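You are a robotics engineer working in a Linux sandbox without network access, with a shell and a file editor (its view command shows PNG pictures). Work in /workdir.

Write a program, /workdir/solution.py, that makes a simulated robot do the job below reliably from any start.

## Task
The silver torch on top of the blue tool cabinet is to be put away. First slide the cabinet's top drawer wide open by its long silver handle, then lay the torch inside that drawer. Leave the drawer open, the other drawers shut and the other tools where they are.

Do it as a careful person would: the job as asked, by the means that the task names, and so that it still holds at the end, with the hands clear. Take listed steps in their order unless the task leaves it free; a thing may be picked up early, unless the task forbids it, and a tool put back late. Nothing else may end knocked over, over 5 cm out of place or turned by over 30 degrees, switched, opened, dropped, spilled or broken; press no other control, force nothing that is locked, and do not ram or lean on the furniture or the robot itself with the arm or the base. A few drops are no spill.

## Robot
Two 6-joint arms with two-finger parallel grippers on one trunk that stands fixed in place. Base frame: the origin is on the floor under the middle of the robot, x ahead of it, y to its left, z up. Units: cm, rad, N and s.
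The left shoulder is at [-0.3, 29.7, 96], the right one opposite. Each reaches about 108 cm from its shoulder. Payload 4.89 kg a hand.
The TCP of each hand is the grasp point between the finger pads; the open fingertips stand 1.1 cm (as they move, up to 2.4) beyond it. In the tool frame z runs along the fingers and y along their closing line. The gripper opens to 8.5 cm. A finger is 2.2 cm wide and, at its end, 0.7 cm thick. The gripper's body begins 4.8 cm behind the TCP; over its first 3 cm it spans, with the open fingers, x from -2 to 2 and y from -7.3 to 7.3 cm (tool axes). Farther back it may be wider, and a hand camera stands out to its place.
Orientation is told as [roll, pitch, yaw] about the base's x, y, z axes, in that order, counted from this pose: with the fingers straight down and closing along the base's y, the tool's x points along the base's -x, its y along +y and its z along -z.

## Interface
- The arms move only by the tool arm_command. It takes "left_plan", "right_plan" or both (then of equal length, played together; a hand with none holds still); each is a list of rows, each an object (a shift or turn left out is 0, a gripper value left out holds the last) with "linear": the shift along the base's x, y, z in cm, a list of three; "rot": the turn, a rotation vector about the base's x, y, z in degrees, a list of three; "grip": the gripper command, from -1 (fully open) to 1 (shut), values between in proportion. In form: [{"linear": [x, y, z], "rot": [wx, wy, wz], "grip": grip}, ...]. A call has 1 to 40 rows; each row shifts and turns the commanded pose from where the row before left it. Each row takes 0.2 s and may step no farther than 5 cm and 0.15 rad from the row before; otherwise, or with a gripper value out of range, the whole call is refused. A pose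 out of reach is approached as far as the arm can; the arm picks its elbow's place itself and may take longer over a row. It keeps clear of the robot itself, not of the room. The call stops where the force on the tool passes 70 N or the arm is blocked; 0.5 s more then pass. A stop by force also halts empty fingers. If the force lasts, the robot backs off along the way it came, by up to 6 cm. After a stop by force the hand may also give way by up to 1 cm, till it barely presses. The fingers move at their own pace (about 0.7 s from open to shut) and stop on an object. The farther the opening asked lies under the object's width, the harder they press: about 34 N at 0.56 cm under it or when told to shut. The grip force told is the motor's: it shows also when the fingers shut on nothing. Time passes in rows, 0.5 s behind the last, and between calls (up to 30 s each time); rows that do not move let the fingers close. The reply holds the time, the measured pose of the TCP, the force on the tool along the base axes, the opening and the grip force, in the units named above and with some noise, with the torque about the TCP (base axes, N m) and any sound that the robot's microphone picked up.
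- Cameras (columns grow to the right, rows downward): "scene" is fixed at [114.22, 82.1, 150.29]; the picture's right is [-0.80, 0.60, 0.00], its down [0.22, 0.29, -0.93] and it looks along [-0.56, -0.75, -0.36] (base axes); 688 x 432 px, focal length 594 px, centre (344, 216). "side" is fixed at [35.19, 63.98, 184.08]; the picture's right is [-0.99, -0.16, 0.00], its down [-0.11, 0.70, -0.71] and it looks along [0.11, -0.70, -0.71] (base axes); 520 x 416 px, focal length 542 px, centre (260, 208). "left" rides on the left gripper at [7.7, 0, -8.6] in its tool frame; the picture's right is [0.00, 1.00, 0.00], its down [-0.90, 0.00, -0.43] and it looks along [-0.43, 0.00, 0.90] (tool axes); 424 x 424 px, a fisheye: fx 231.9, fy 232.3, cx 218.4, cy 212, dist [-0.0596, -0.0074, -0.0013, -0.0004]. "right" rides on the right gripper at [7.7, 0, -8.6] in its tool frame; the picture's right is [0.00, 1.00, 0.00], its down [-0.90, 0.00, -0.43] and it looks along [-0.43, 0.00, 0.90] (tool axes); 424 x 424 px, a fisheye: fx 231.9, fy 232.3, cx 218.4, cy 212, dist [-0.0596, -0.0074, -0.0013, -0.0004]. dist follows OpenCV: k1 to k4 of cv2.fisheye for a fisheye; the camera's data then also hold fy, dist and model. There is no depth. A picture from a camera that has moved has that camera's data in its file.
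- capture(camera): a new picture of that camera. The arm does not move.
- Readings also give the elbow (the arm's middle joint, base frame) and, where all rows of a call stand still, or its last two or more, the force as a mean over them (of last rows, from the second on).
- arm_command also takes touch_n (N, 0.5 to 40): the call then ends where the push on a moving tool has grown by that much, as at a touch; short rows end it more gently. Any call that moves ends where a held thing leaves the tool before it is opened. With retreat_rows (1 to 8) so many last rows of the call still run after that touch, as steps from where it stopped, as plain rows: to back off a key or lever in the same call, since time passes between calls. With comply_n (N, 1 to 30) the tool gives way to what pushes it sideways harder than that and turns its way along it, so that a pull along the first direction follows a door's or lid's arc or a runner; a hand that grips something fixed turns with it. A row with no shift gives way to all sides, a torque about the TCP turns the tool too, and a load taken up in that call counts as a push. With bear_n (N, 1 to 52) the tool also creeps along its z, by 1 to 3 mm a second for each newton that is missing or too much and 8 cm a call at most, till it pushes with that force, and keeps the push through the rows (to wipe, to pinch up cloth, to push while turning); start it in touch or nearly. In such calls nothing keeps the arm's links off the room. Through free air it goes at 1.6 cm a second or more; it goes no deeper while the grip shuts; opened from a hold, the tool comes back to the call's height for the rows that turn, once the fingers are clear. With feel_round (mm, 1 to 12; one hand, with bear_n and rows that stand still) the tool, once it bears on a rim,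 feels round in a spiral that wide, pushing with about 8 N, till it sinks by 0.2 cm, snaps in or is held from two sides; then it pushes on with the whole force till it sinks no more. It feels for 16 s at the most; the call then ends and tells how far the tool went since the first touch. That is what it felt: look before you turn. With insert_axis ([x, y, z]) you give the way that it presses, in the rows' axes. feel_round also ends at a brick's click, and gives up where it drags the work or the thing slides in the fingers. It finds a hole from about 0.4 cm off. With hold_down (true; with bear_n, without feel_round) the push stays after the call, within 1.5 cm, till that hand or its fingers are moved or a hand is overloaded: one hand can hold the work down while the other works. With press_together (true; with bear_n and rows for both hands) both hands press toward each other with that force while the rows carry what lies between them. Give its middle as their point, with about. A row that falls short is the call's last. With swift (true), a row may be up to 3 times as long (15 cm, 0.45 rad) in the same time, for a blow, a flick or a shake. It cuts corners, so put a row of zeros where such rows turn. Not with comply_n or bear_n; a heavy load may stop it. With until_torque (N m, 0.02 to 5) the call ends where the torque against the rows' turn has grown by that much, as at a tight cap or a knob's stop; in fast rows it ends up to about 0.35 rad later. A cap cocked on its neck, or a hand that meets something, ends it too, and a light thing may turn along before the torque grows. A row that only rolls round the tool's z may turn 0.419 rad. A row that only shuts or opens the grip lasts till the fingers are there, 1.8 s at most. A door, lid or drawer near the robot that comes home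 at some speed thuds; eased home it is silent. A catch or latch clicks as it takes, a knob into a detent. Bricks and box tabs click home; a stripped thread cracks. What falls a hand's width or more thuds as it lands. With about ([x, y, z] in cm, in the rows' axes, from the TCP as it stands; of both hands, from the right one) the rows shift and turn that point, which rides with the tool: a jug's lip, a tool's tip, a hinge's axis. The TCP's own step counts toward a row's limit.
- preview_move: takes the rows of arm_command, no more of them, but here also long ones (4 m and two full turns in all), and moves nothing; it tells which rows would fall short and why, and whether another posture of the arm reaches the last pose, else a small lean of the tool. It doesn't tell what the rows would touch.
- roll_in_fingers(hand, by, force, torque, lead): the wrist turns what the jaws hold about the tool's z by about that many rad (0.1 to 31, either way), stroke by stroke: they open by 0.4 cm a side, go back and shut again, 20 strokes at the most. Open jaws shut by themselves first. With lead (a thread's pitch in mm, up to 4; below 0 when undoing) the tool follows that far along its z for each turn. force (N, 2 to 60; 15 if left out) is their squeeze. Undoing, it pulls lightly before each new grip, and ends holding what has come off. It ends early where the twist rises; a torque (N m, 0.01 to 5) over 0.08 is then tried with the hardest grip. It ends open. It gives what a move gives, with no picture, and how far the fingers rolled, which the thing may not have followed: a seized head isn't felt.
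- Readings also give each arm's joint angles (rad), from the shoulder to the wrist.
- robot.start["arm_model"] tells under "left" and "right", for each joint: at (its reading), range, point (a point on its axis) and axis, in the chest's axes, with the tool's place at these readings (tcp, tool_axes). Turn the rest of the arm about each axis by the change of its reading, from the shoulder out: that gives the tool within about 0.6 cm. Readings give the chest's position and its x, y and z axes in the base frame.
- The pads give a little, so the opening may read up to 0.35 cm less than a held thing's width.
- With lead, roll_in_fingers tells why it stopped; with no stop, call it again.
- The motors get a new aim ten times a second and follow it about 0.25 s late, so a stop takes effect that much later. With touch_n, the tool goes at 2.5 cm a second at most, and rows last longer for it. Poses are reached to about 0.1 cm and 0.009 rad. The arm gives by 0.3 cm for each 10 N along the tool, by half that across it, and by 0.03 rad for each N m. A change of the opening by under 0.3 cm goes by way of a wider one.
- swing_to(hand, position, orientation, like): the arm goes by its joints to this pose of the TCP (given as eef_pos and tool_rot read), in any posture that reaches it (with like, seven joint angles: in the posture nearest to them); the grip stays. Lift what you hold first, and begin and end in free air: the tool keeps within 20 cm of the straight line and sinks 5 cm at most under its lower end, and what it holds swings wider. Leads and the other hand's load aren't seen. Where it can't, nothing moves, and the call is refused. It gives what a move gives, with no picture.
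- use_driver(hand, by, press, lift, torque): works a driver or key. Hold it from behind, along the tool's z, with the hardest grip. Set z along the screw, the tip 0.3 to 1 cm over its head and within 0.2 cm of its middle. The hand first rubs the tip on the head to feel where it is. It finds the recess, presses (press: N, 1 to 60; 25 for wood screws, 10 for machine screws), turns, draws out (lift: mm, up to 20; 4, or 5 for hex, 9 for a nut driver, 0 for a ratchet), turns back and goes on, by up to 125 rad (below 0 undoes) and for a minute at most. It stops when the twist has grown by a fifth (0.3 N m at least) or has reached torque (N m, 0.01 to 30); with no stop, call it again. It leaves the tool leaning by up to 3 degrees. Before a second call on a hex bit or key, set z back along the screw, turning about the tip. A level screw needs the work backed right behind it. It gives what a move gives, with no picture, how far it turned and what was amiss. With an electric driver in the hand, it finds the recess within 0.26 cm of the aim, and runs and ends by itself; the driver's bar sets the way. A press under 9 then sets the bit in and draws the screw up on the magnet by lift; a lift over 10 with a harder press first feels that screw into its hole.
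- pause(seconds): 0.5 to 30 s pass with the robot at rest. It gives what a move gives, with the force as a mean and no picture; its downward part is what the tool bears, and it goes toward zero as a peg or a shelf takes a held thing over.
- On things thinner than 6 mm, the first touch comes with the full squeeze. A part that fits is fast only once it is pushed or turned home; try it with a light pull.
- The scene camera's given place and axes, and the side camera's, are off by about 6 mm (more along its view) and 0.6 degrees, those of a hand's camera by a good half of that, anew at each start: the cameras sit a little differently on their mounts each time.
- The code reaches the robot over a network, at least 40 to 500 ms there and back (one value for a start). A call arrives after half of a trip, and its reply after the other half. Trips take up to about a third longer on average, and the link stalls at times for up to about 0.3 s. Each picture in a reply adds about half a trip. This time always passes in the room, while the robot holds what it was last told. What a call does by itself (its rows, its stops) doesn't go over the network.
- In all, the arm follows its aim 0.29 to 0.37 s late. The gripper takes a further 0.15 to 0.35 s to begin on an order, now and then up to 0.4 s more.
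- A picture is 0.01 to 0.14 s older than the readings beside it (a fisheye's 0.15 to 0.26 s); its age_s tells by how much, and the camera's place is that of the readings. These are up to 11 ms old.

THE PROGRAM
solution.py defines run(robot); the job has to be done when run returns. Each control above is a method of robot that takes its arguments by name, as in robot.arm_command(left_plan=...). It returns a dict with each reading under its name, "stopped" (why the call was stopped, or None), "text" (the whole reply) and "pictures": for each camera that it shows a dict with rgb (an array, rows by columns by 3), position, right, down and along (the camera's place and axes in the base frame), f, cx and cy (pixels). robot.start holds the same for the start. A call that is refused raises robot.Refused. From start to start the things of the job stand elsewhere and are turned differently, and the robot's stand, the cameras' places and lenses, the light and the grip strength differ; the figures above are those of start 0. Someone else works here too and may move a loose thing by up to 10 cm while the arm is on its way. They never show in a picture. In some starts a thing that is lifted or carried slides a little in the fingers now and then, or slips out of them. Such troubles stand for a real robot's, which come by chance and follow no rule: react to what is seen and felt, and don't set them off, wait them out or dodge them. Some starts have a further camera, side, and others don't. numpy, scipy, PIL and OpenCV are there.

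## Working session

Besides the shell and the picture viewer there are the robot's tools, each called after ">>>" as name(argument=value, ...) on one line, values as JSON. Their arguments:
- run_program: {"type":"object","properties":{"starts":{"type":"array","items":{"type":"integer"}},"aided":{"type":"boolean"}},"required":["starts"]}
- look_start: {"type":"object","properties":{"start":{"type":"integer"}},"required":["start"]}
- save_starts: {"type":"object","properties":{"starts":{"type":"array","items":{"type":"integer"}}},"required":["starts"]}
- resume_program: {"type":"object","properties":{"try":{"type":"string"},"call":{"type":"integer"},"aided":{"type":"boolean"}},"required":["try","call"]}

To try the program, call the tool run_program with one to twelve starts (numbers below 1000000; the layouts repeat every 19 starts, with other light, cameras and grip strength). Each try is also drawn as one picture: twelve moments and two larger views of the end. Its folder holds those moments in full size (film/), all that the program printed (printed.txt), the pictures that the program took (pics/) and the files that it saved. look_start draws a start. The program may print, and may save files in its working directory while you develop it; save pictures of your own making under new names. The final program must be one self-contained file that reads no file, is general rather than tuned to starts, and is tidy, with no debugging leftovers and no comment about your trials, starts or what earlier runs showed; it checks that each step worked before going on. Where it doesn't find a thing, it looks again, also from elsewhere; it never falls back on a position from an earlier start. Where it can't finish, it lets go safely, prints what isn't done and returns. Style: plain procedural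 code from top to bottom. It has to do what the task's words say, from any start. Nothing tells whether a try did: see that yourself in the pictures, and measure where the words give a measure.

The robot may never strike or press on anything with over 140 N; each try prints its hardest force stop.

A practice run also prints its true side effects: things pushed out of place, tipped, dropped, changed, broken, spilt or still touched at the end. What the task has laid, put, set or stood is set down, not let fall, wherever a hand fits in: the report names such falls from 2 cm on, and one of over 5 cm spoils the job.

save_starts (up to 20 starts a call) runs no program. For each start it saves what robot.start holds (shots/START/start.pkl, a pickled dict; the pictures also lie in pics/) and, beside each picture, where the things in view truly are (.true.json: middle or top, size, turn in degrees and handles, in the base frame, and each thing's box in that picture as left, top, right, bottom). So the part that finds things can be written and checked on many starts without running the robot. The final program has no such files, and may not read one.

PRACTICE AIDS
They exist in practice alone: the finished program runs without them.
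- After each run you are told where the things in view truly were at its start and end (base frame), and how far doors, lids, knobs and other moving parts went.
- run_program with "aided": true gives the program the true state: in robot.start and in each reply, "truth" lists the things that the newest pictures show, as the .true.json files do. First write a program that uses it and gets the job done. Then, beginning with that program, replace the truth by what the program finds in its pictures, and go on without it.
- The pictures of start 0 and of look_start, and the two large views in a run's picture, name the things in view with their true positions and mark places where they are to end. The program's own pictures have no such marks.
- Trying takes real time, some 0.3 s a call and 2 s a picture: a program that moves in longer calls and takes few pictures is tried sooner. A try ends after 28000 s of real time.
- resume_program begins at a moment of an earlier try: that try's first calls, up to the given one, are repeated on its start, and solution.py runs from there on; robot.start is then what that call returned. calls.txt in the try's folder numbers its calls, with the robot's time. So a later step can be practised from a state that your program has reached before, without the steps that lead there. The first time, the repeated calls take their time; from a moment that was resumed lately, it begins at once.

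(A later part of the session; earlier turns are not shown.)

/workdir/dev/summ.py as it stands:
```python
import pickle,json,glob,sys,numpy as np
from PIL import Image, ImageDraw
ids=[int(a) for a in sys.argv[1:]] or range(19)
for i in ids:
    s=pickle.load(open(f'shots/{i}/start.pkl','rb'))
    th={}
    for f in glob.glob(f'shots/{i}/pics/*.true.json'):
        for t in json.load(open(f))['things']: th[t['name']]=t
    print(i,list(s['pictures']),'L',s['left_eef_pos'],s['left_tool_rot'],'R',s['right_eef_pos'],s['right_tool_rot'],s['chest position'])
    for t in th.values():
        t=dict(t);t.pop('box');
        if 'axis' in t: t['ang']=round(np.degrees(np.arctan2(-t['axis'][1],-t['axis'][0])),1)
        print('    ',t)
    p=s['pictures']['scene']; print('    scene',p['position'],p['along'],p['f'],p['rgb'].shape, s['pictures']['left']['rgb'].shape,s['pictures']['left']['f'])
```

View /workdir/dev/all_scene.png

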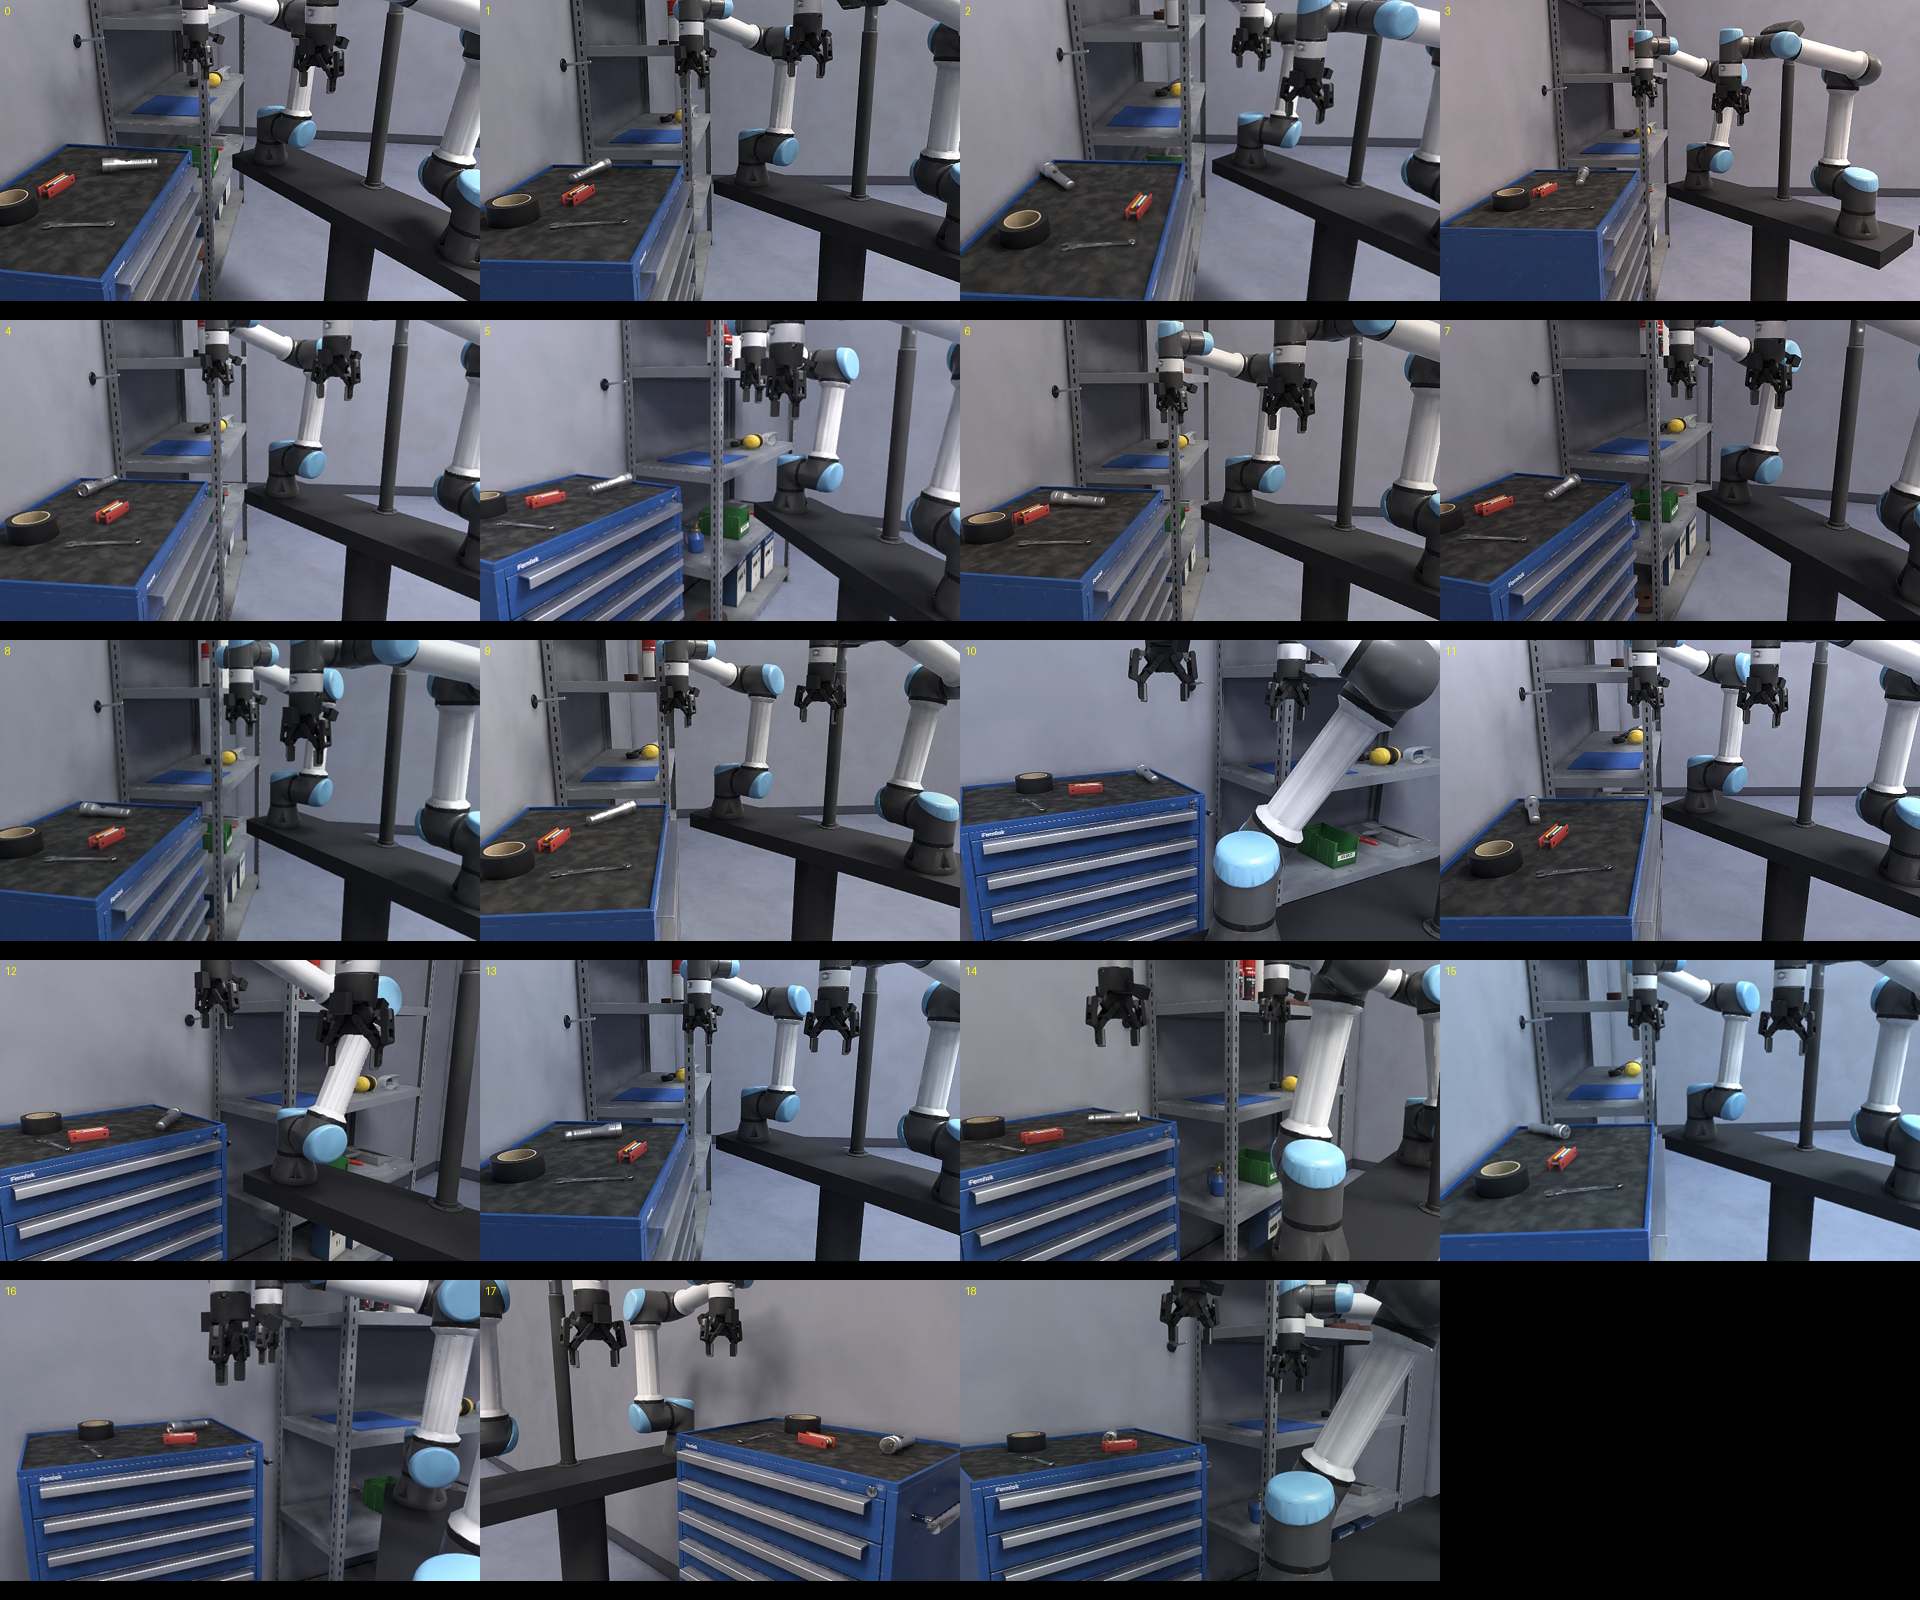

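View /workdir/dev/all_right.png

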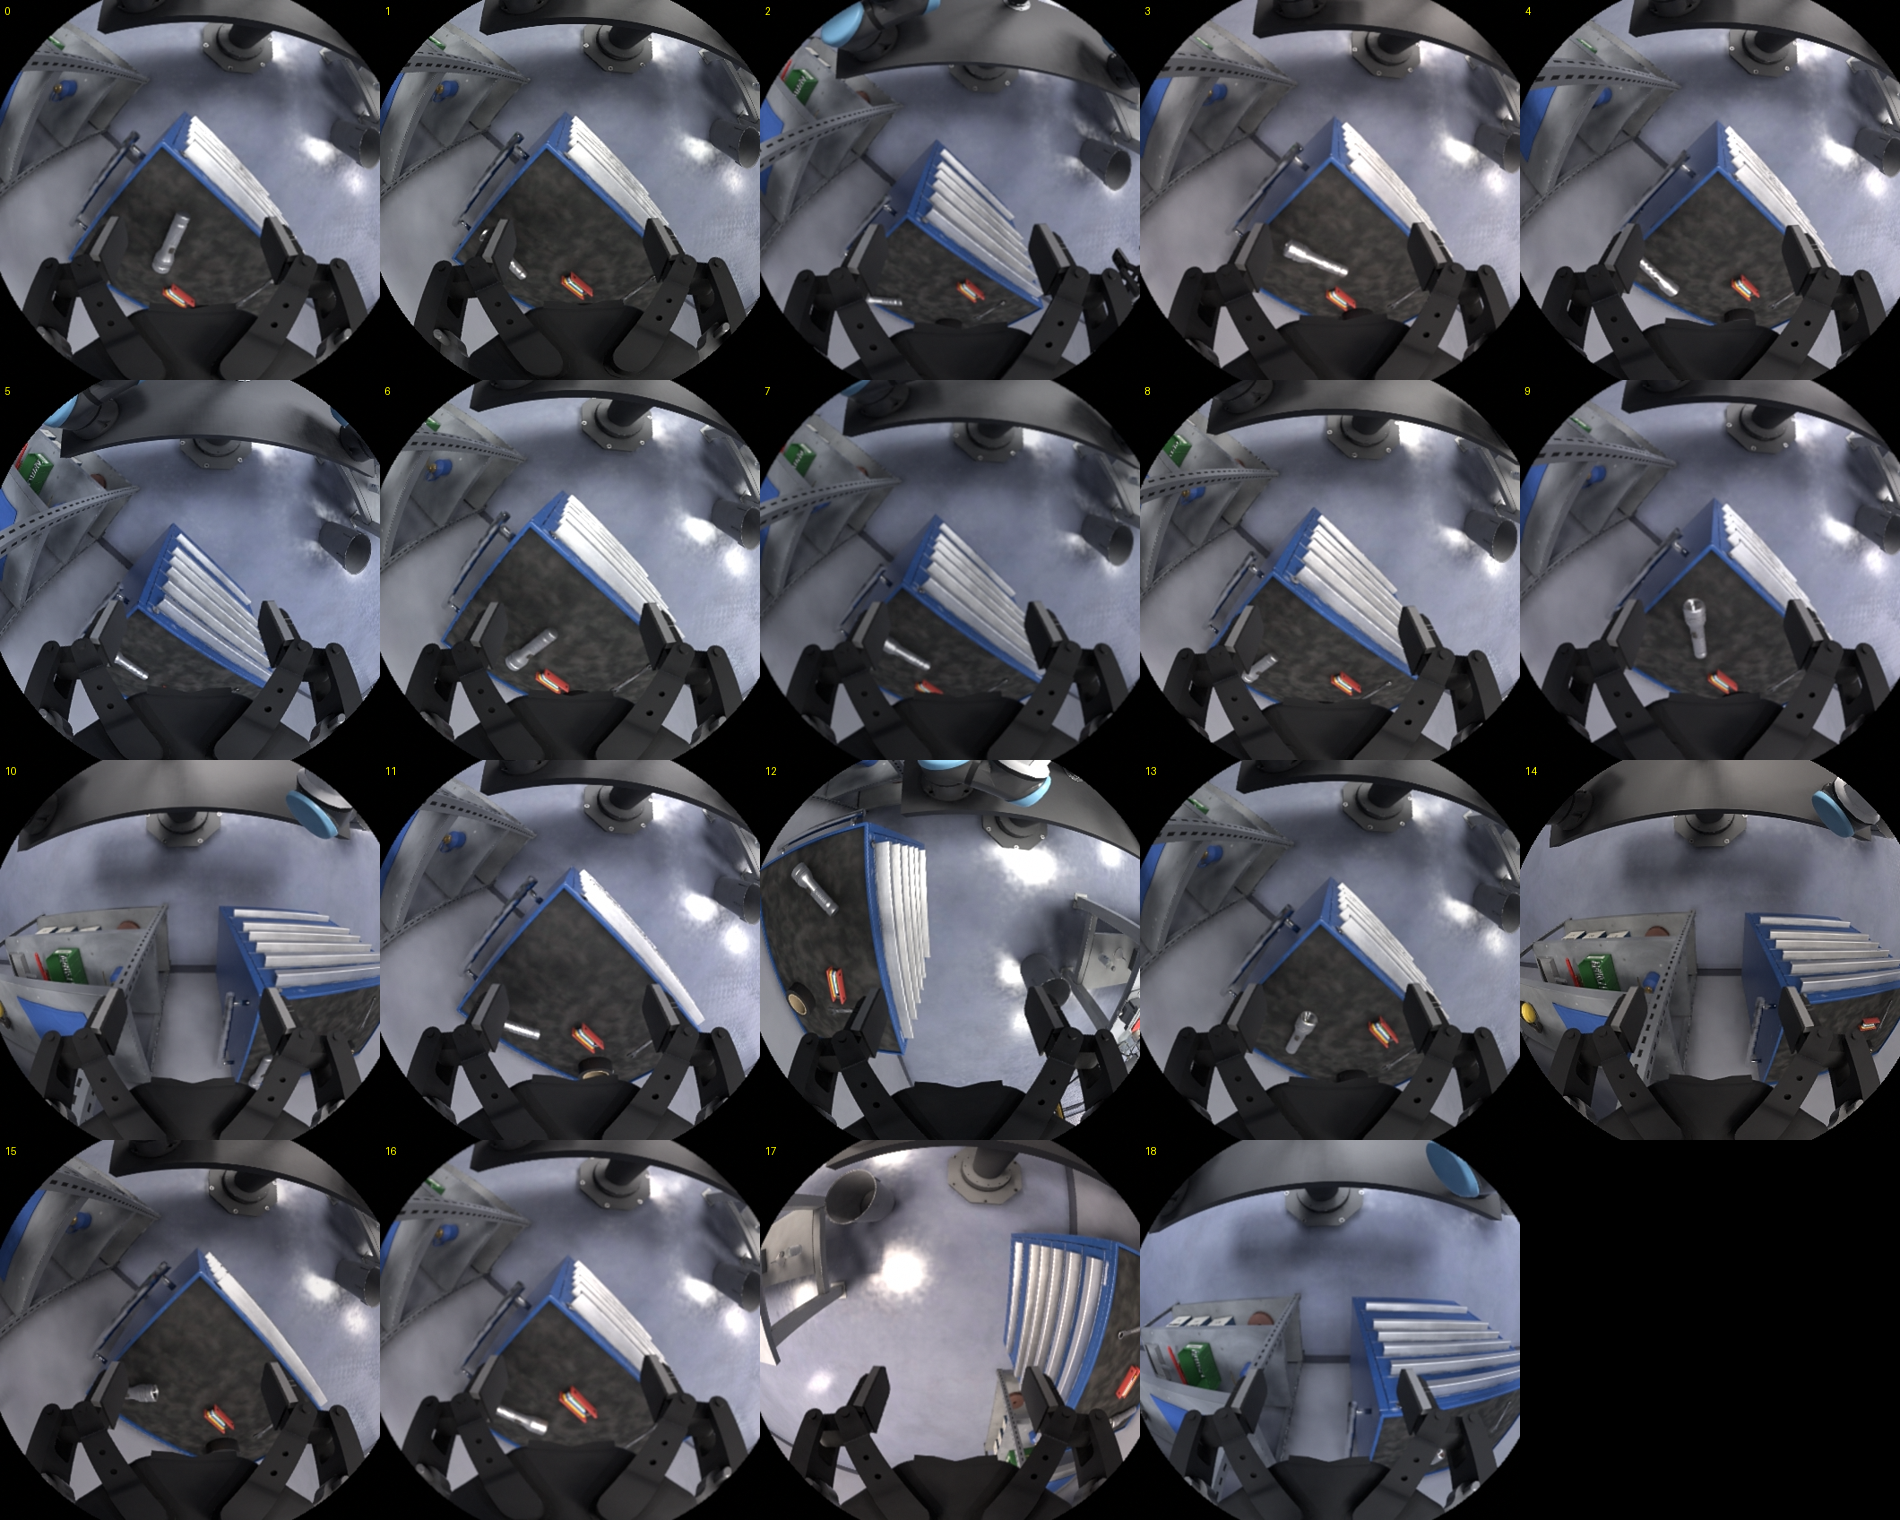

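```bash
cd /workdir; sed -i "s/t.pop('box');/t.pop('box',None);/" dev/summ.py; python3 dev/summ.py | sed "s/'name': //; s/np.float64//; s/'moves': 'slides',//"
```

```text
0 ['scene', 'right', 'left', 'side'] L [37.23, 10.93, 125.82] [0.0, 0.0, 0.0] R [48.91, -27.32, 123.81] [0.0, 0.0, 0.0] [0.0, 0.01, 96.0]
     {'top tool cabinet drawer', 'centre': [82.1, -18.4, 87.2], 'handles': [[70.6, -6.9, 91.2]],  'axis': [-0.71, 0.71, 0.0], 'now': 0.0, 'shut_open': [0.0, 37.5], 'ang': (-45.0)}
     {'torch', 'centre': [71.1, -32.6, 98.2], 'size': [16.7, 4.4, 4.4], 'yaw': -23.0, 'tilt': 0, 'foot_top_z': [96.0, 100.4], 'handles': [[68.9, -31.7, 97.8]]}
    scene [114.22  82.1  150.29] [-0.5552 -0.7486 -0.3624] 593.5 (432, 688, 3) (424, 424, 3) 231.9
1 ['scene', 'right', 'left', 'side'] L [38.04, 7.79, 128.49] [0.0, 0.0, 0.0] R [48.7, -27.77, 124.25] [0.0, 0.0, 0.002] [0.0, 0.0, 96.01]
     {'top tool cabinet drawer', 'centre': [82.1, -18.4, 87.2], 'handles': [[70.6, -6.9, 91.2]],  'axis': [-0.71, 0.71, 0.0], 'now': 0.0, 'shut_open': [0.0, 37.5], 'ang': (-45.0)}
     {'torch', 'centre': [76.6, -45.6, 98.2], 'size': [16.7, 4.4, 4.4], 'yaw': -157.0, 'tilt': 0, 'foot_top_z': [96.0, 100.4], 'handles': [[78.7, -44.6, 97.8]]}
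    scene [130.38  76.68 133.97] [-0.6529 -0.7236 -0.2239] 593.5 (432, 688, 3) (424, 424, 3) 231.9
2 ['scene', 'right', 'left', 'side'] L [45.94, 11.67, 121.22] [0.0, 0.0, 0.0] R [34.33, -18.1, 128.81] [0.0, 0.0, 0.0] [0.0, -0.01, 96.0]
     {'top tool cabinet drawer', 'centre': [85.6, -14.9, 87.2], 'handles': [[74.1, -3.4, 91.2]],  'axis': [-0.71, 0.71, 0.0], 'now': 0.0, 'shut_open': [0.0, 37.5], 'ang': (-45.0)}
     {'torch', 'centre': [90.2, -45.3, 98.2], 'size': [16.7, 4.4, 4.4], 'yaw': -88.0, 'tilt': 0, 'foot_top_z': [96.0, 100.4], 'handles': [[90.1, -42.9, 97.8]]}
    scene [132.81  71.04 150.8 ] [-0.616  -0.6973 -0.3664] 593.5 (432, 688, 3) (424, 424, 3) 231.9
3 ['scene', 'right', 'left', 'side'] L [45.13, 14.55, 121.71] [0.0, 0.0, 0.0] R [46.02, -32.01, 124.61] [0.0, 0.0, 0.002] [-0.02, -0.02, 96.01]
     {'top tool cabinet drawer', 'centre': [82.1, -18.4, 87.2], 'handles': [[70.6, -6.9, 91.2]],  'axis': [-0.71, 0.71, 0.0], 'now': 0.0, 'shut_open': [0.0, 37.5], 'ang': (-45.0)}
     {'torch', 'centre': [73.9, -36.7, 98.2], 'size': [16.7, 4.4, 4.4], 'yaw': -125.0, 'tilt': 0, 'foot_top_z': [96.0, 100.4], 'handles': [[75.2, -34.7, 97.8]]}
     {'penetrating oil can', 'centre': [25.6, -66.8, 145.3], 'size': [6.6, 6.6, 16.2], 'yaw': -121.0, 'tilt': 0, 'foot_top_z': [137.2, 153.3]}
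    scene [147.94 107.38 139.06] [-0.6361 -0.744  -0.2045] 593.5 (432, 688, 3) (424, 424, 3) 231.9
4 ['scene', 'right', 'left', 'side'] L [37.52, 9.94, 127.34] [0.0, 0.0, 0.0] R [47.26, -30.14, 126.21] [0.0, 0.0, 0.001] [-0.01, 0.01, 96.01]
     {'top tool cabinet drawer', 'centre': [85.7, -14.9, 87.2], 'handles': [[74.1, -3.4, 91.2]],  'axis': [-0.71, 0.71, 0.0], 'now': 0.0, 'shut_open': [0.0, 37.5], 'ang': (-45.0)}
     {'torch', 'centre': [83.1, -46.7, 98.2], 'size': [16.7, 4.4, 4.4], 'yaw': 33.0, 'tilt': 0, 'foot_top_z': [96.0, 100.4], 'handles': [[81.2, -48.0, 97.8]]}
     {'penetrating oil can', 'centre': [29.1, -63.3, 145.3], 'size': [6.6, 6.6, 16.2], 'yaw': -121.0, 'tilt': 0, 'foot_top_z': [137.2, 153.3]}
    scene [126.97  83.39 138.19] [-0.5945 -0.761  -0.2598] 593.5 (432, 688, 3) (424, 424, 3) 231.9
5 ['scene', 'right', 'left', 'side'] L [43.04, 19.88, 123.85] [0.0, 0.0, 0.0] R [36.59, -12.88, 125.91] [0.0, 0.0, 0.0] [-0.01, -0.0, 96.0]
     {'top tool cabinet drawer', 'centre': [89.2, -11.4, 87.2], 'handles': [[77.6, 0.2, 91.2]],  'axis': [-0.71, 0.71, 0.0], 'now': 0.0, 'shut_open': [0.0, 37.5], 'ang': (-45.0)}
     {'torch', 'centre': [78.1, -33.5, 98.2], 'size': [16.7, 4.4, 4.4], 'yaw': -144.0, 'tilt': 0, 'foot_top_z': [96.0, 100.4], 'handles': [[79.9, -32.0, 97.8]]}
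    scene [ 88.38 104.71 130.15] [-0.3211 -0.925  -0.2033] 593.5 (432, 688, 3) (424, 424, 3) 231.9
6 ['scene', 'right', 'left', 'side'] L [44.23, 17.09, 122.47] [0.0, 0.0, 0.0] R [49.79, -25.68, 121.38] [0.0, 0.0, 0.0] [0.01, 0.02, 96.0]
     {'top tool cabinet drawer', 'centre': [82.1, -18.4, 87.2], 'handles': [[70.6, -6.9, 91.2]],  'axis': [-0.71, 0.71, 0.0], 'now': 0.0, 'shut_open': [0.0, 37.5], 'ang': (-45.0)}
     {'torch', 'centre': [78.1, -36.0, 98.2], 'size': [16.7, 4.4, 4.4], 'yaw': -45.0, 'tilt': 0, 'foot_top_z': [96.0, 100.4], 'handles': [[76.4, -34.4, 97.8]]}
    scene [121.05  85.12 133.44] [-0.5841 -0.7817 -0.2185] 593.5 (432, 688, 3) (424, 424, 3) 231.9
7 ['scene', 'right', 'left', 'side'] L [36.8, 12.28, 127.29] [0.0, 0.0, 0.0] R [42.31, -21.44, 126.55] [0.002, 0.0, 0.002] [0.01, -0.0, 96.0]
     {'top tool cabinet drawer', 'centre': [89.2, -18.4, 87.2], 'handles': [[77.6, -6.9, 91.2]],  'axis': [-0.71, 0.71, 0.0], 'now': 0.0, 'shut_open': [0.0, 37.5], 'ang': (-45.0)}
     {'torch', 'centre': [78.2, -35.6, 98.2], 'size': [16.7, 4.4, 4.4], 'yaw': -135.0, 'tilt': 0, 'foot_top_z': [96.0, 100.4], 'handles': [[79.8, -33.9, 97.8]]}
    scene [105.73  92.24 139.79] [-0.4567 -0.8458 -0.2757] 593.5 (432, 688, 3) (424, 424, 3) 231.9
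8 ['scene', 'right', 'left', 'side'] L [52.18, 20.42, 119.41] [0.0, 0.0, 0.0] R [43.83, -18.09, 122.61] [0.0, 0.0, 0.0] [-0.0, 0.01, 96.02]
     {'top tool cabinet drawer', 'centre': [85.6, -14.9, 87.2], 'handles': [[74.1, -3.4, 91.2]],  'axis': [-0.71, 0.71, 0.0], 'now': 0.0, 'shut_open': [0.0, 37.5], 'ang': (-45.0)}
     {'torch', 'centre': [81.9, -38.9, 98.2], 'size': [16.7, 4.4, 4.4], 'yaw': -46.0, 'tilt': 0, 'foot_top_z': [96.0, 100.4], 'handles': [[80.2, -37.3, 97.8]]}
    scene [117.25  91.43 133.41] [-0.5303 -0.8187 -0.2202] 593.5 (432, 688, 3) (424, 424, 3) 231.9
9 ['scene', 'right', 'left', 'side'] L [35.76, 15.08, 126.74] [0.0, 0.0, 0.002] R [48.03, -28.92, 123.66] [0.0, 0.0, 0.002] [-0.01, 0.01, 96.0]
     {'top tool cabinet drawer', 'centre': [85.7, -14.9, 87.2], 'handles': [[74.1, -3.4, 91.2]],  'axis': [-0.71, 0.71, 0.0], 'now': 0.0, 'shut_open': [0.0, 37.5], 'ang': (-45.0)}
     {'torch', 'centre': [72.8, -33.0, 98.2], 'size': [16.7, 4.4, 4.4], 'yaw': -178.0, 'tilt': 0, 'foot_top_z': [96.0, 100.4], 'handles': [[75.1, -32.8, 97.8]]}
     {'penetrating oil can', 'centre': [29.1, -63.3, 145.3], 'size': [6.6, 6.6, 16.2], 'yaw': -121.0, 'tilt': 0, 'foot_top_z': [137.2, 153.3]}
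    scene [143.45  70.01 136.29] [-0.741  -0.6254 -0.2445] 593.5 (432, 688, 3) (424, 424, 3) 231.9
10 ['scene', 'right', 'left', 'side'] L [30.89, 46.77, 127.98] [0.0, 0.0, 0.0] R [38.23, 6.48, 121.81] [-0.002, -0.004, 0.0] [0.02, -0.01, 96.0]
     {'top tool cabinet drawer', 'centre': [71.1, 55.0, 87.2], 'handles': [[54.8, 55.0, 91.2]],  'axis': [-1.0, 0.0, 0.0], 'now': 0.0, 'shut_open': [0.0, 37.5], 'ang': (-0.0)}
     {'torch', 'centre': [89.2, 28.0, 98.2], 'size': [16.7, 4.4, 4.4], 'yaw': -4.0, 'tilt': 0, 'foot_top_z': [96.0, 100.4], 'handles': [[86.9, 28.1, 97.8]]}
     {'penetrating oil can', 'centre': [65.3, -19.2, 145.3], 'size': [6.6, 6.6, 16.2], 'yaw': -76.0, 'tilt': 0, 'foot_top_z': [137.2, 153.3]}
    scene [-51.73  84.02 130.62] [ 0.8566 -0.4561 -0.2413] 593.5 (432, 688, 3) (424, 424, 3) 231.9
11 ['scene', 'right', 'left', 'side'] L [38.03, 7.66, 126.31] [0.0, 0.0, 0.0] R [48.8, -27.53, 125.37] [0.0, 0.0, 0.002] [-0.01, 0.0, 96.0]
     {'top tool cabinet drawer', 'centre': [78.6, -14.9, 87.2], 'handles': [[67.0, -3.4, 91.2]],  'axis': [-0.71, 0.71, 0.0], 'now': 0.0, 'shut_open': [0.0, 37.5], 'ang': (-45.0)}
     {'torch', 'centre': [80.4, -45.0, 98.2], 'size': [16.7, 4.4, 4.4], 'yaw': -114.0, 'tilt': 0, 'foot_top_z': [96.0, 100.4], 'handles': [[81.3, -42.9, 97.8]]}
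    scene [133.95  70.13 144.41] [-0.6774 -0.6667 -0.3109] 593.5 (432, 688, 3) (424, 424, 3) 231.9
12 ['scene', 'right', 'left', 'side'] L [38.8, -1.24, 121.88] [0.0, 0.0, 0.0] R [38.68, -40.61, 128.52] [-0.002, -0.001, 0.0] [0.01, 0.01, 96.01]
     {'top tool cabinet drawer', 'centre': [55.0, -71.1, 87.2], 'handles': [[55.0, -54.8, 91.2]],  'axis': [0.0, 1.0, 0.0], 'now': 0.0, 'shut_open': [0.0, 37.5], 'ang': (-90.0)}
     {'torch', 'centre': [33.8, -72.8, 98.2], 'size': [16.7, 4.4, 4.4], 'yaw': -140.0, 'tilt': 0, 'foot_top_z': [96.0, 100.4], 'handles': [[35.5, -71.3, 97.8]]}
    scene [103.99  41.63 128.48] [-0.6519 -0.7296 -0.2068] 593.5 (432, 688, 3) (424, 424, 3) 231.9
13 ['scene', 'right', 'left', 'side'] L [43.68, 18.45, 124.55] [0.0, 0.0, 0.0] R [49.15, -26.92, 124.3] [0.0, 0.0, 0.0] [-0.0, -0.0, 96.01]
     {'top tool cabinet drawer', 'centre': [85.7, -14.9, 87.2], 'handles': [[74.1, -3.4, 91.2]],  'axis': [-0.71, 0.71, 0.0], 'now': 0.0, 'shut_open': [0.0, 37.5], 'ang': (-45.0)}
     {'torch', 'centre': [82.7, -36.5, 98.2], 'size': [16.7, 4.4, 4.4], 'yaw': 155.0, 'tilt': 0, 'foot_top_z': [96.0, 100.4], 'handles': [[84.8, -37.4, 97.8]]}
     {'hex key set', 'centre': [82.4, -14.5, 97.4], 'size': [10.5, 3.6, 2.8], 'yaw': 35.0, 'tilt': 0, 'foot_top_z': [96.0, 98.8]}
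    scene [136.15  78.58 134.16] [-0.6571 -0.7192 -0.2258] 593.5 (432, 688, 3) (424, 424, 3) 231.9
14 ['scene', 'right', 'left', 'side'] L [45.66, 56.76, 123.22] [0.002, 0.0, 0.0] R [38.7, 2.84, 125.31] [0.002, 0.001, 0.0] [-0.0, -0.0, 96.0]
     {'top tool cabinet drawer', 'centre': [76.1, 55.0, 87.2], 'handles': [[59.8, 55.0, 91.2]],  'axis': [-1.0, 0.0, 0.0], 'now': 0.0, 'shut_open': [0.0, 37.5], 'ang': (-0.0)}
     {'torch', 'centre': [81.5, 32.1, 98.2], 'size': [16.7, 4.4, 4.4], 'yaw': -139.0, 'tilt': 0, 'foot_top_z': [96.0, 100.4], 'handles': [[83.2, 33.7, 97.8]]}
     {'hex key set', 'centre': [78.0, 59.1, 97.4], 'size': [10.5, 3.6, 2.8], 'yaw': 80.0, 'tilt': 0, 'foot_top_z': [96.0, 98.8]}
     {'penetrating oil can', 'centre': [70.3, -19.2, 145.3], 'size': [6.6, 6.6, 16.2], 'yaw': -76.0, 'tilt': 0, 'foot_top_z': [137.2, 153.3]}
     {'spanner', 'centre': [78.0, 70.0, 96.4], 'size': [17.4, 3.0, 0.9], 'yaw': 10.0, 'tilt': 1, 'foot_top_z': [95.8, 96.9], 'handles': [[78.1, 69.9, 96.4]]}
    scene [-29.39 115.88 124.83] [ 0.6456 -0.7408 -0.1855] 593.5 (432, 688, 3) (424, 424, 3) 231.9
15 ['scene', 'right', 'left', 'side'] L [44.18, 17.26, 125.11] [0.0, 0.0, 0.0] R [47.03, -30.51, 125.62] [0.0, 0.0, 0.002] [0.01, -0.0, 95.98]
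     {'top tool cabinet drawer', 'centre': [78.6, -14.9, 87.2], 'handles': [[67.0, -3.4, 91.2]],  'axis': [-0.71, 0.71, 0.0], 'now': 0.0, 'shut_open': [0.0, 37.5], 'ang': (-45.0)}
     {'torch', 'centre': [74.5, -48.1, 98.2], 'size': [16.7, 4.4, 4.4], 'yaw': 99.0, 'tilt': 0, 'foot_top_z': [96.0, 100.4], 'handles': [[75.0, -50.3, 97.8]]}
    scene [138.33  67.59 137.43] [-0.7184 -0.648  -0.253 ] 593.5 (432, 688, 3) (424, 424, 3) 231.9
16 ['scene', 'right', 'left', 'side'] L [44.52, 16.37, 121.61] [0.0, 0.0, 0.0] R [50.1, -25.12, 122.66] [0.0, 0.0, 0.0] [-0.01, -0.01, 96.0]
     {'top tool cabinet drawer', 'centre': [85.7, -14.9, 87.2], 'handles': [[74.1, -3.4, 91.2]],  'axis': [-0.71, 0.71, 0.0], 'now': 0.0, 'shut_open': [0.0, 37.5], 'ang': (-45.0)}
     {'torch', 'centre': [83.7, -40.6, 98.2], 'size': [16.7, 4.4, 4.4], 'yaw': 64.0, 'tilt': 0, 'foot_top_z': [96.0, 100.4], 'handles': [[82.8, -42.7, 97.8]]}
     {'hex key set', 'centre': [78.8, -24.4, 97.4], 'size': [10.5, 3.6, 2.8], 'yaw': 35.0, 'tilt': 0, 'foot_top_z': [96.0, 98.8]}
    scene [ 16.21  89.3  128.88] [ 0.3405 -0.9147 -0.2178] 593.5 (432, 688, 3) (424, 424, 3) 231.9
17 ['scene', 'right', 'left', 'side'] L [51.34, 22.55, 120.99] [0.0, 0.0, 0.0] R [53.13, -17.85, 119.0] [0.0, 0.0, 0.0] [0.01, 0.0, 96.0]
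     {'top tool cabinet drawer', 'centre': [75.0, 26.1, 87.2], 'handles': [[75.0, 9.8, 91.2]],  'axis': [0.0, -1.0, 0.0], 'now': 0.0, 'shut_open': [0.0, 37.5], 'ang': (90.0)}
     {'torch', 'centre': [95.1, 44.9, 98.2], 'size': [16.7, 4.4, 4.4], 'yaw': -85.0, 'tilt': 0, 'foot_top_z': [96.0, 100.4], 'handles': [[94.8, 47.2, 97.8]]}
     {'spanner', 'centre': [60.0, 28.0, 96.4], 'size': [17.4, 3.0, 0.9], 'yaw': 100.0, 'tilt': 1, 'foot_top_z': [95.8, 96.9], 'handles': [[60.1, 28.1, 96.4]]}
     {'duct tape', 'centre': [63.0, 47.0, 98.4], 'size': [11.5, 11.5, 4.8], 'yaw': 90.0, 'tilt': 0, 'foot_top_z': [96.0, 100.8]}
     {'hex key set', 'centre': [77.0, 33.7, 97.4], 'size': [10.5, 3.6, 2.8], 'yaw': 170.0, 'tilt': 0, 'foot_top_z': [96.0, 98.8]}
    scene [139.56 -61.04 122.1 ] [-0.7128  0.6772 -0.1827] 593.5 (432, 688, 3) (424, 424, 3) 231.9
18 ['scene', 'right', 'left', 'side'] L [36.37, 42.66, 128.28] [0.0, -0.002, 0.0] R [38.26, 6.37, 116.04] [0.0, 0.0, 0.0] [0.01, 0.02, 96.0]
     {'top tool cabinet drawer', 'centre': [76.1, 50.0, 87.2], 'handles': [[59.8, 50.0, 91.2]],  'axis': [-1.0, 0.0, 0.0], 'now': 0.0, 'shut_open': [0.0, 37.5], 'ang': (-0.0)}
     {'torch', 'centre': [92.0, 35.1, 98.2], 'size': [16.7, 4.4, 4.4], 'yaw': 148.0, 'tilt': 0, 'foot_top_z': [96.0, 100.4], 'handles': [[94.0, 33.9, 97.8]]}
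    scene [-38.22  99.67 124.02] [ 0.7647 -0.6233 -0.1633] 593.5 (432, 688, 3) (424, 424, 3) 231.9
```

View /workdir/dev/all_left.png

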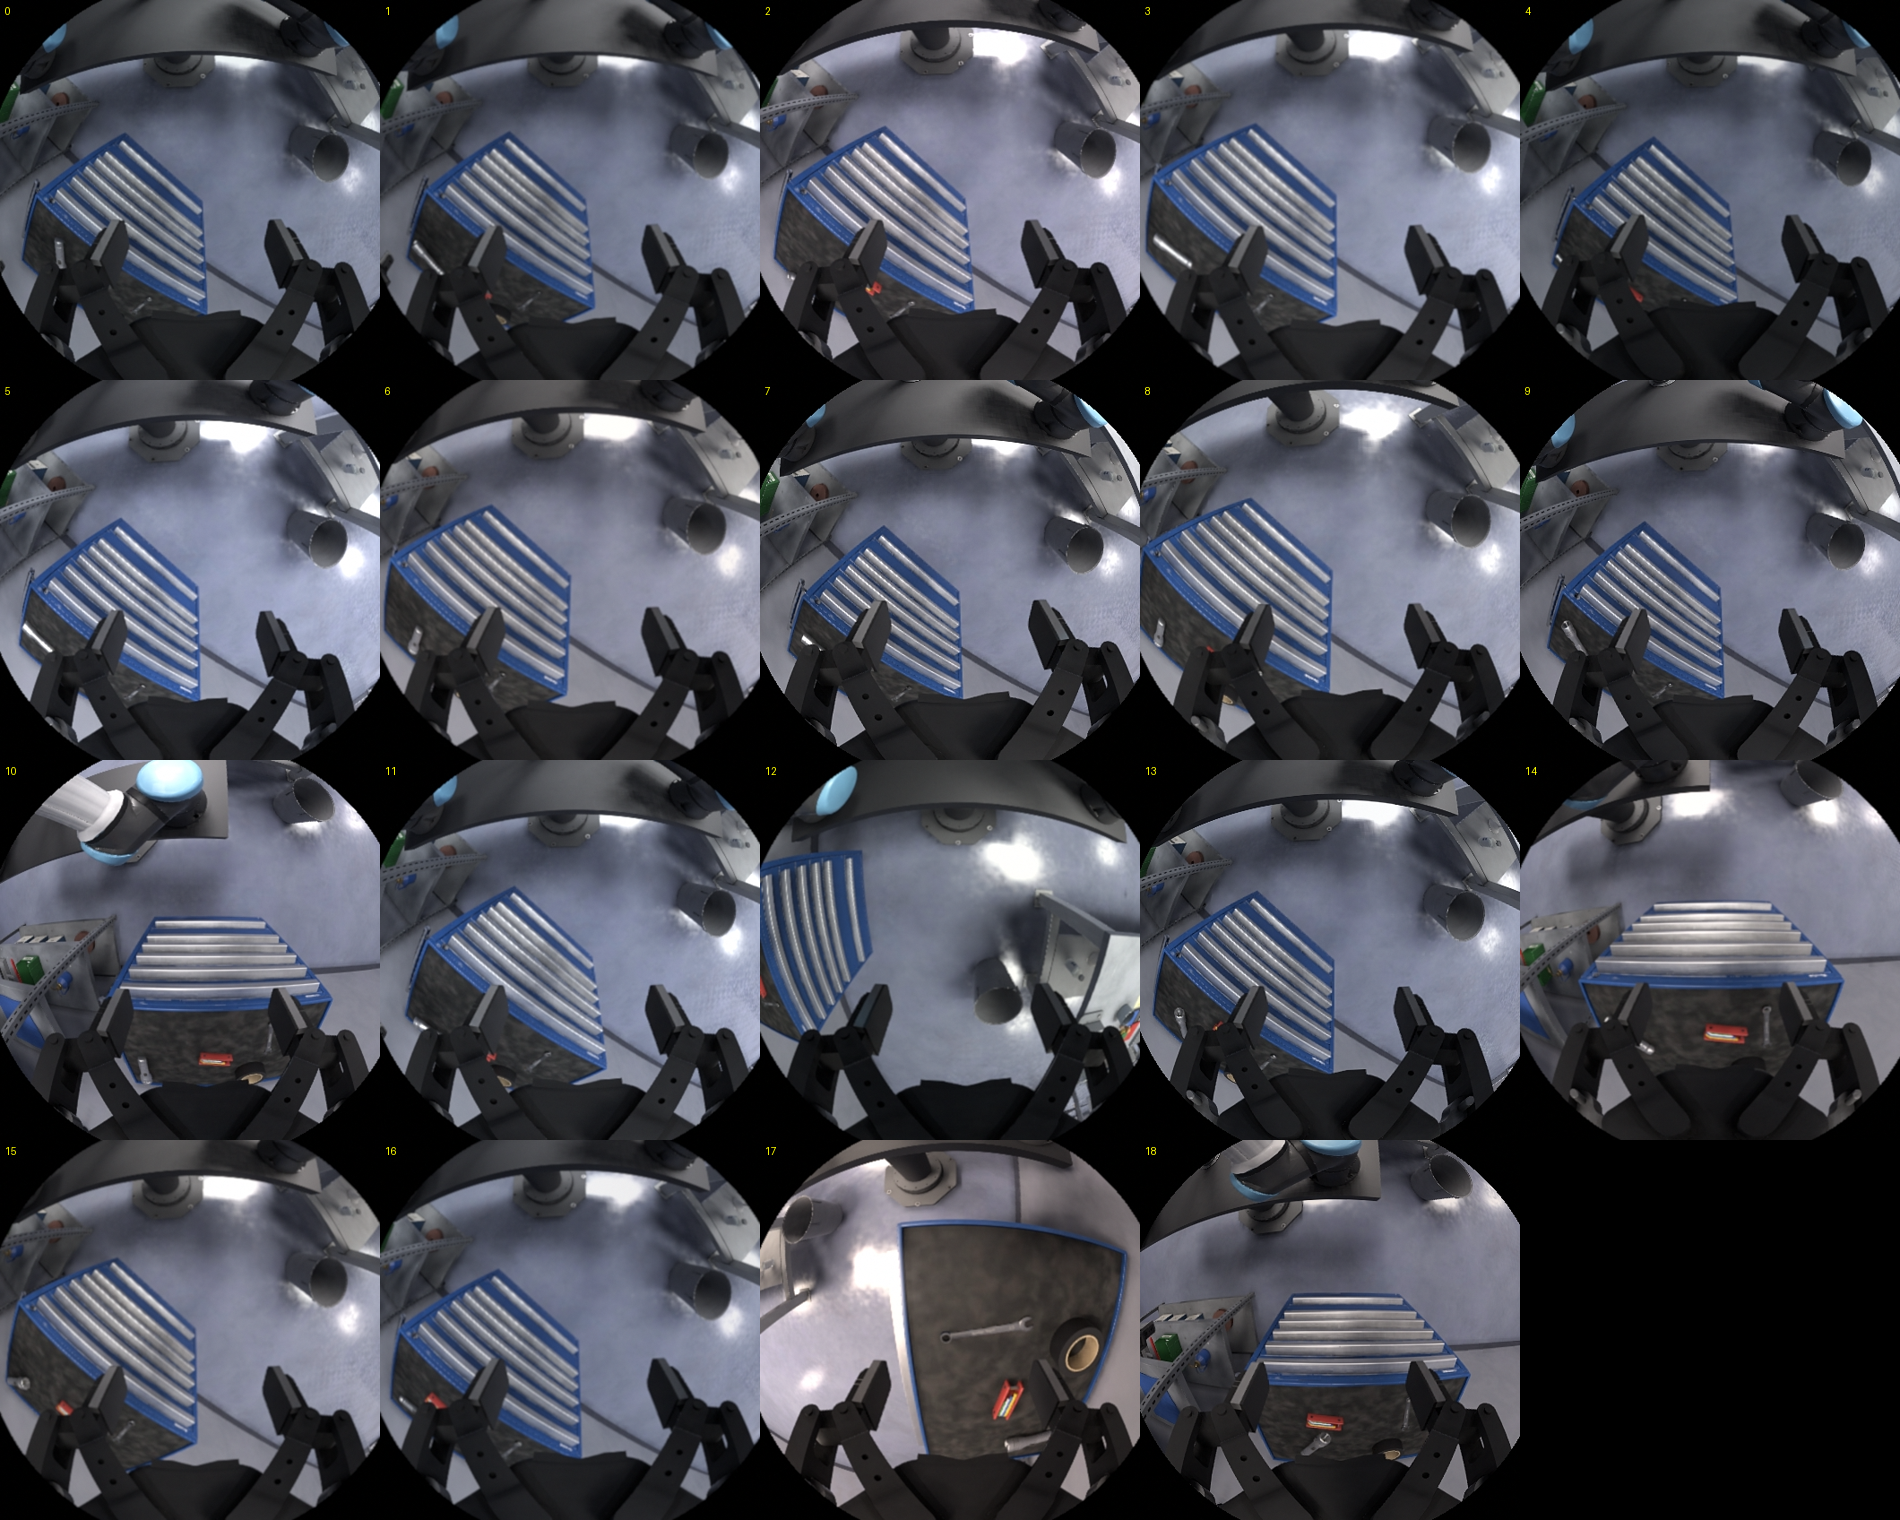

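```bash
cd /workdir; python3 - <<'E'
from PIL import Image
import pickle
def ld(i,c): return Image.fromarray(pickle.load(open(f'shots/{i}/start.pkl','rb'))['pictures'][c]['rgb'])
im=Image.new('RGB',(1600,1200))
im.paste(ld(7,'scene').crop((40,300,200,420)).resize((800,600),Image.LANCZOS),(0,0))
im.paste(ld(17,'scene').crop((520,260,680,380)).resize((800,600),Image.LANCZOS),(800,0))
im.paste(ld(5,'scene').crop((20,310,180,430)).resize((800,600),Image.LANCZOS),(0,600))
im.paste(ld(11,'scene').crop((200,312,360,432)).resize((800,600),Image.LANCZOS),(800,600))
im.save('dev/z.png')
from PIL import ImageDraw
W,H=380,304
im=Image.new('RGB',(W*5,H*4))
for i in range(19):
    a=ld(i,'side'); a.thumbnail((W,H)); ImageDraw.Draw(a).text((5,5),str(i),fill='yellow'); im.paste(a,((i%5)*W,(i//5)*H))
im.save('dev/all_side.png')
E
```

```text
(no output)
```

View /workdir/dev/z.png

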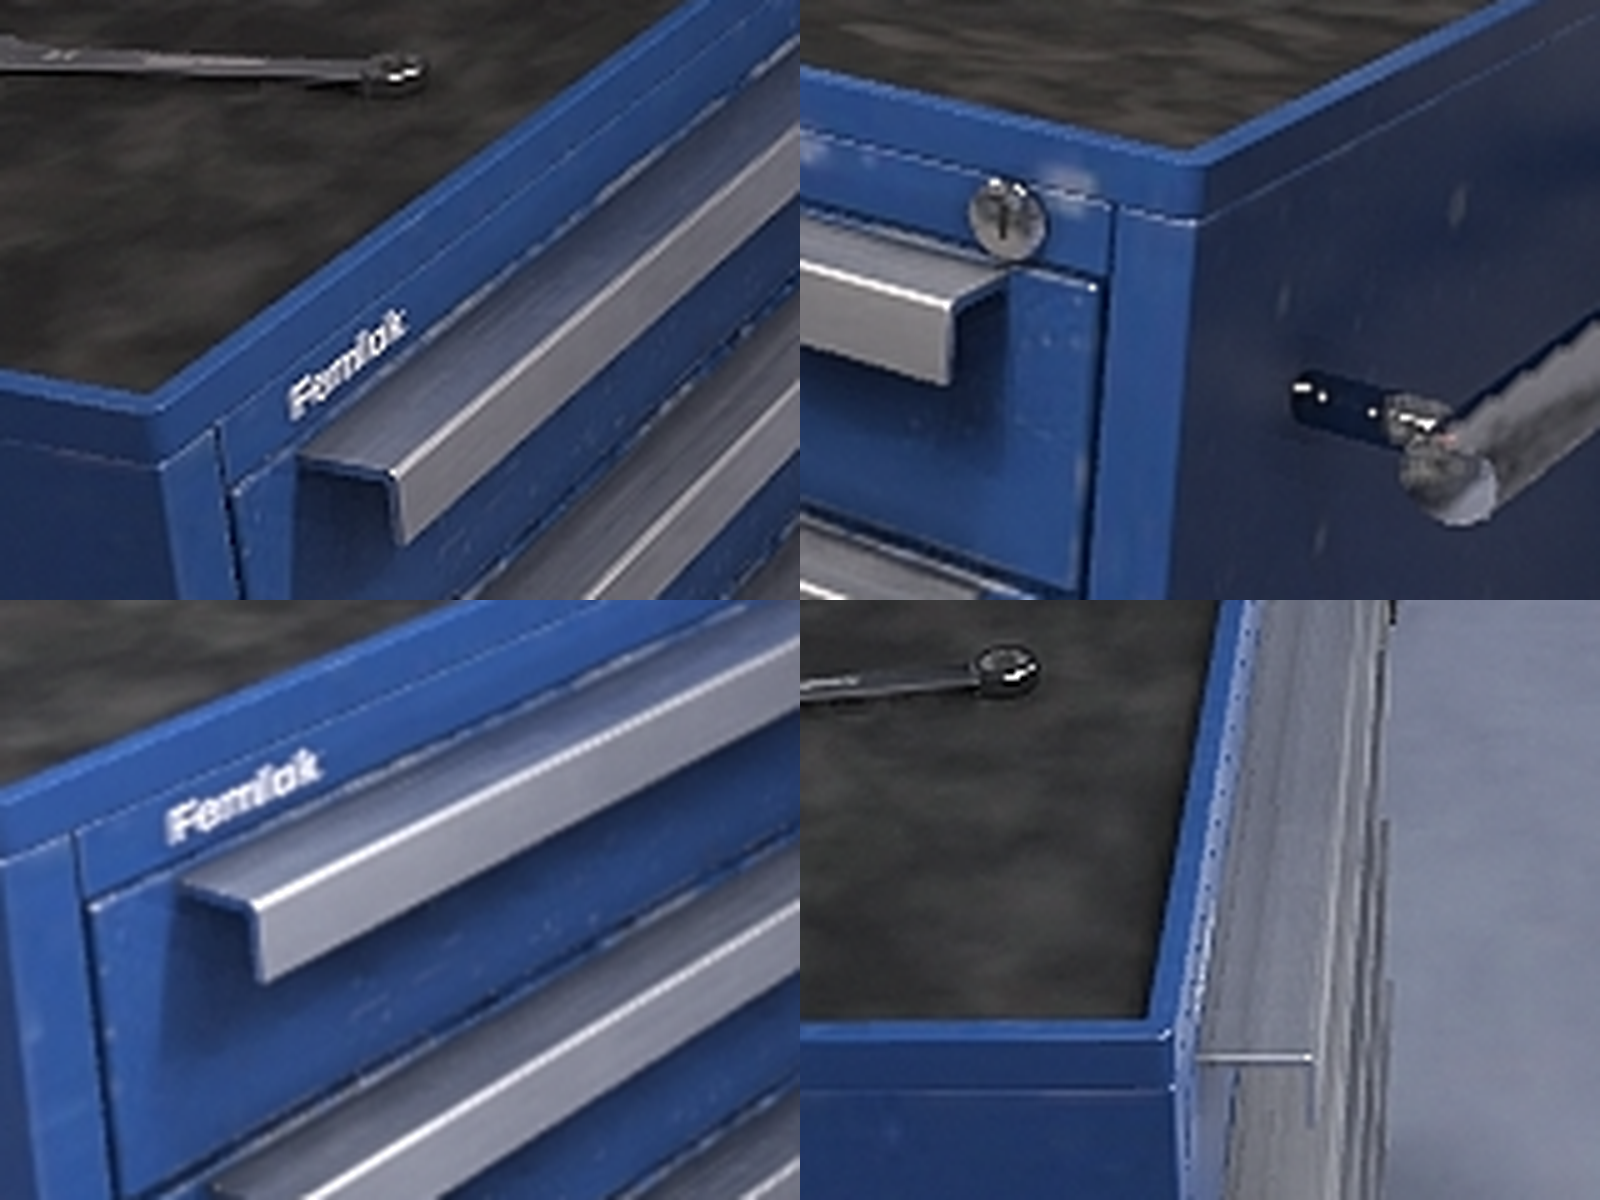

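>>> look_start(start=17)

```text
time_s: 0.0
left_eef_pos: [51.34, 22.55, 120.99]
left_tool_rot: [0.0, 0.0, 0.0]
left_ft_force: [-0.2, 0.3, 0.2]
left_moment: [0.01, -0.01, 0.01]
left_opening: 8.53
left_finger_force: 0.0
left_joint angles: [0.131, -0.028, 0.0, 1.426, 1.4, 1.571, 0.131]
left_elbow: [4.85, 41.36, 138.5]
right_eef_pos: [53.13, -17.85, 119.0]
right_tool_rot: [0.0, 0.0, 0.0]
right_ft_force: [0.5, 0.3, 0.1]
right_moment: [-0.02, -0.01, 0.01]
right_opening: 8.51
right_finger_force: 0.1
right_joint angles: [0.218, 0.056, 0.0, 1.393, 1.449, 1.571, 0.218]
right_elbow: [7.99, -40.7, 138.45]
chest position: [0.01, 0.0, 96.0]
chest axes: [[1.0, 0.0, 0.0], [0.0, 1.0, 0.0], [0.0, 0.0, 1.0]]
pictures: runs/002_start17/pics/000_scene.png, runs/002_start17/pics/000_right.png, runs/002_start17/pics/000_left.png, runs/002_start17/pics/000_side.png
```

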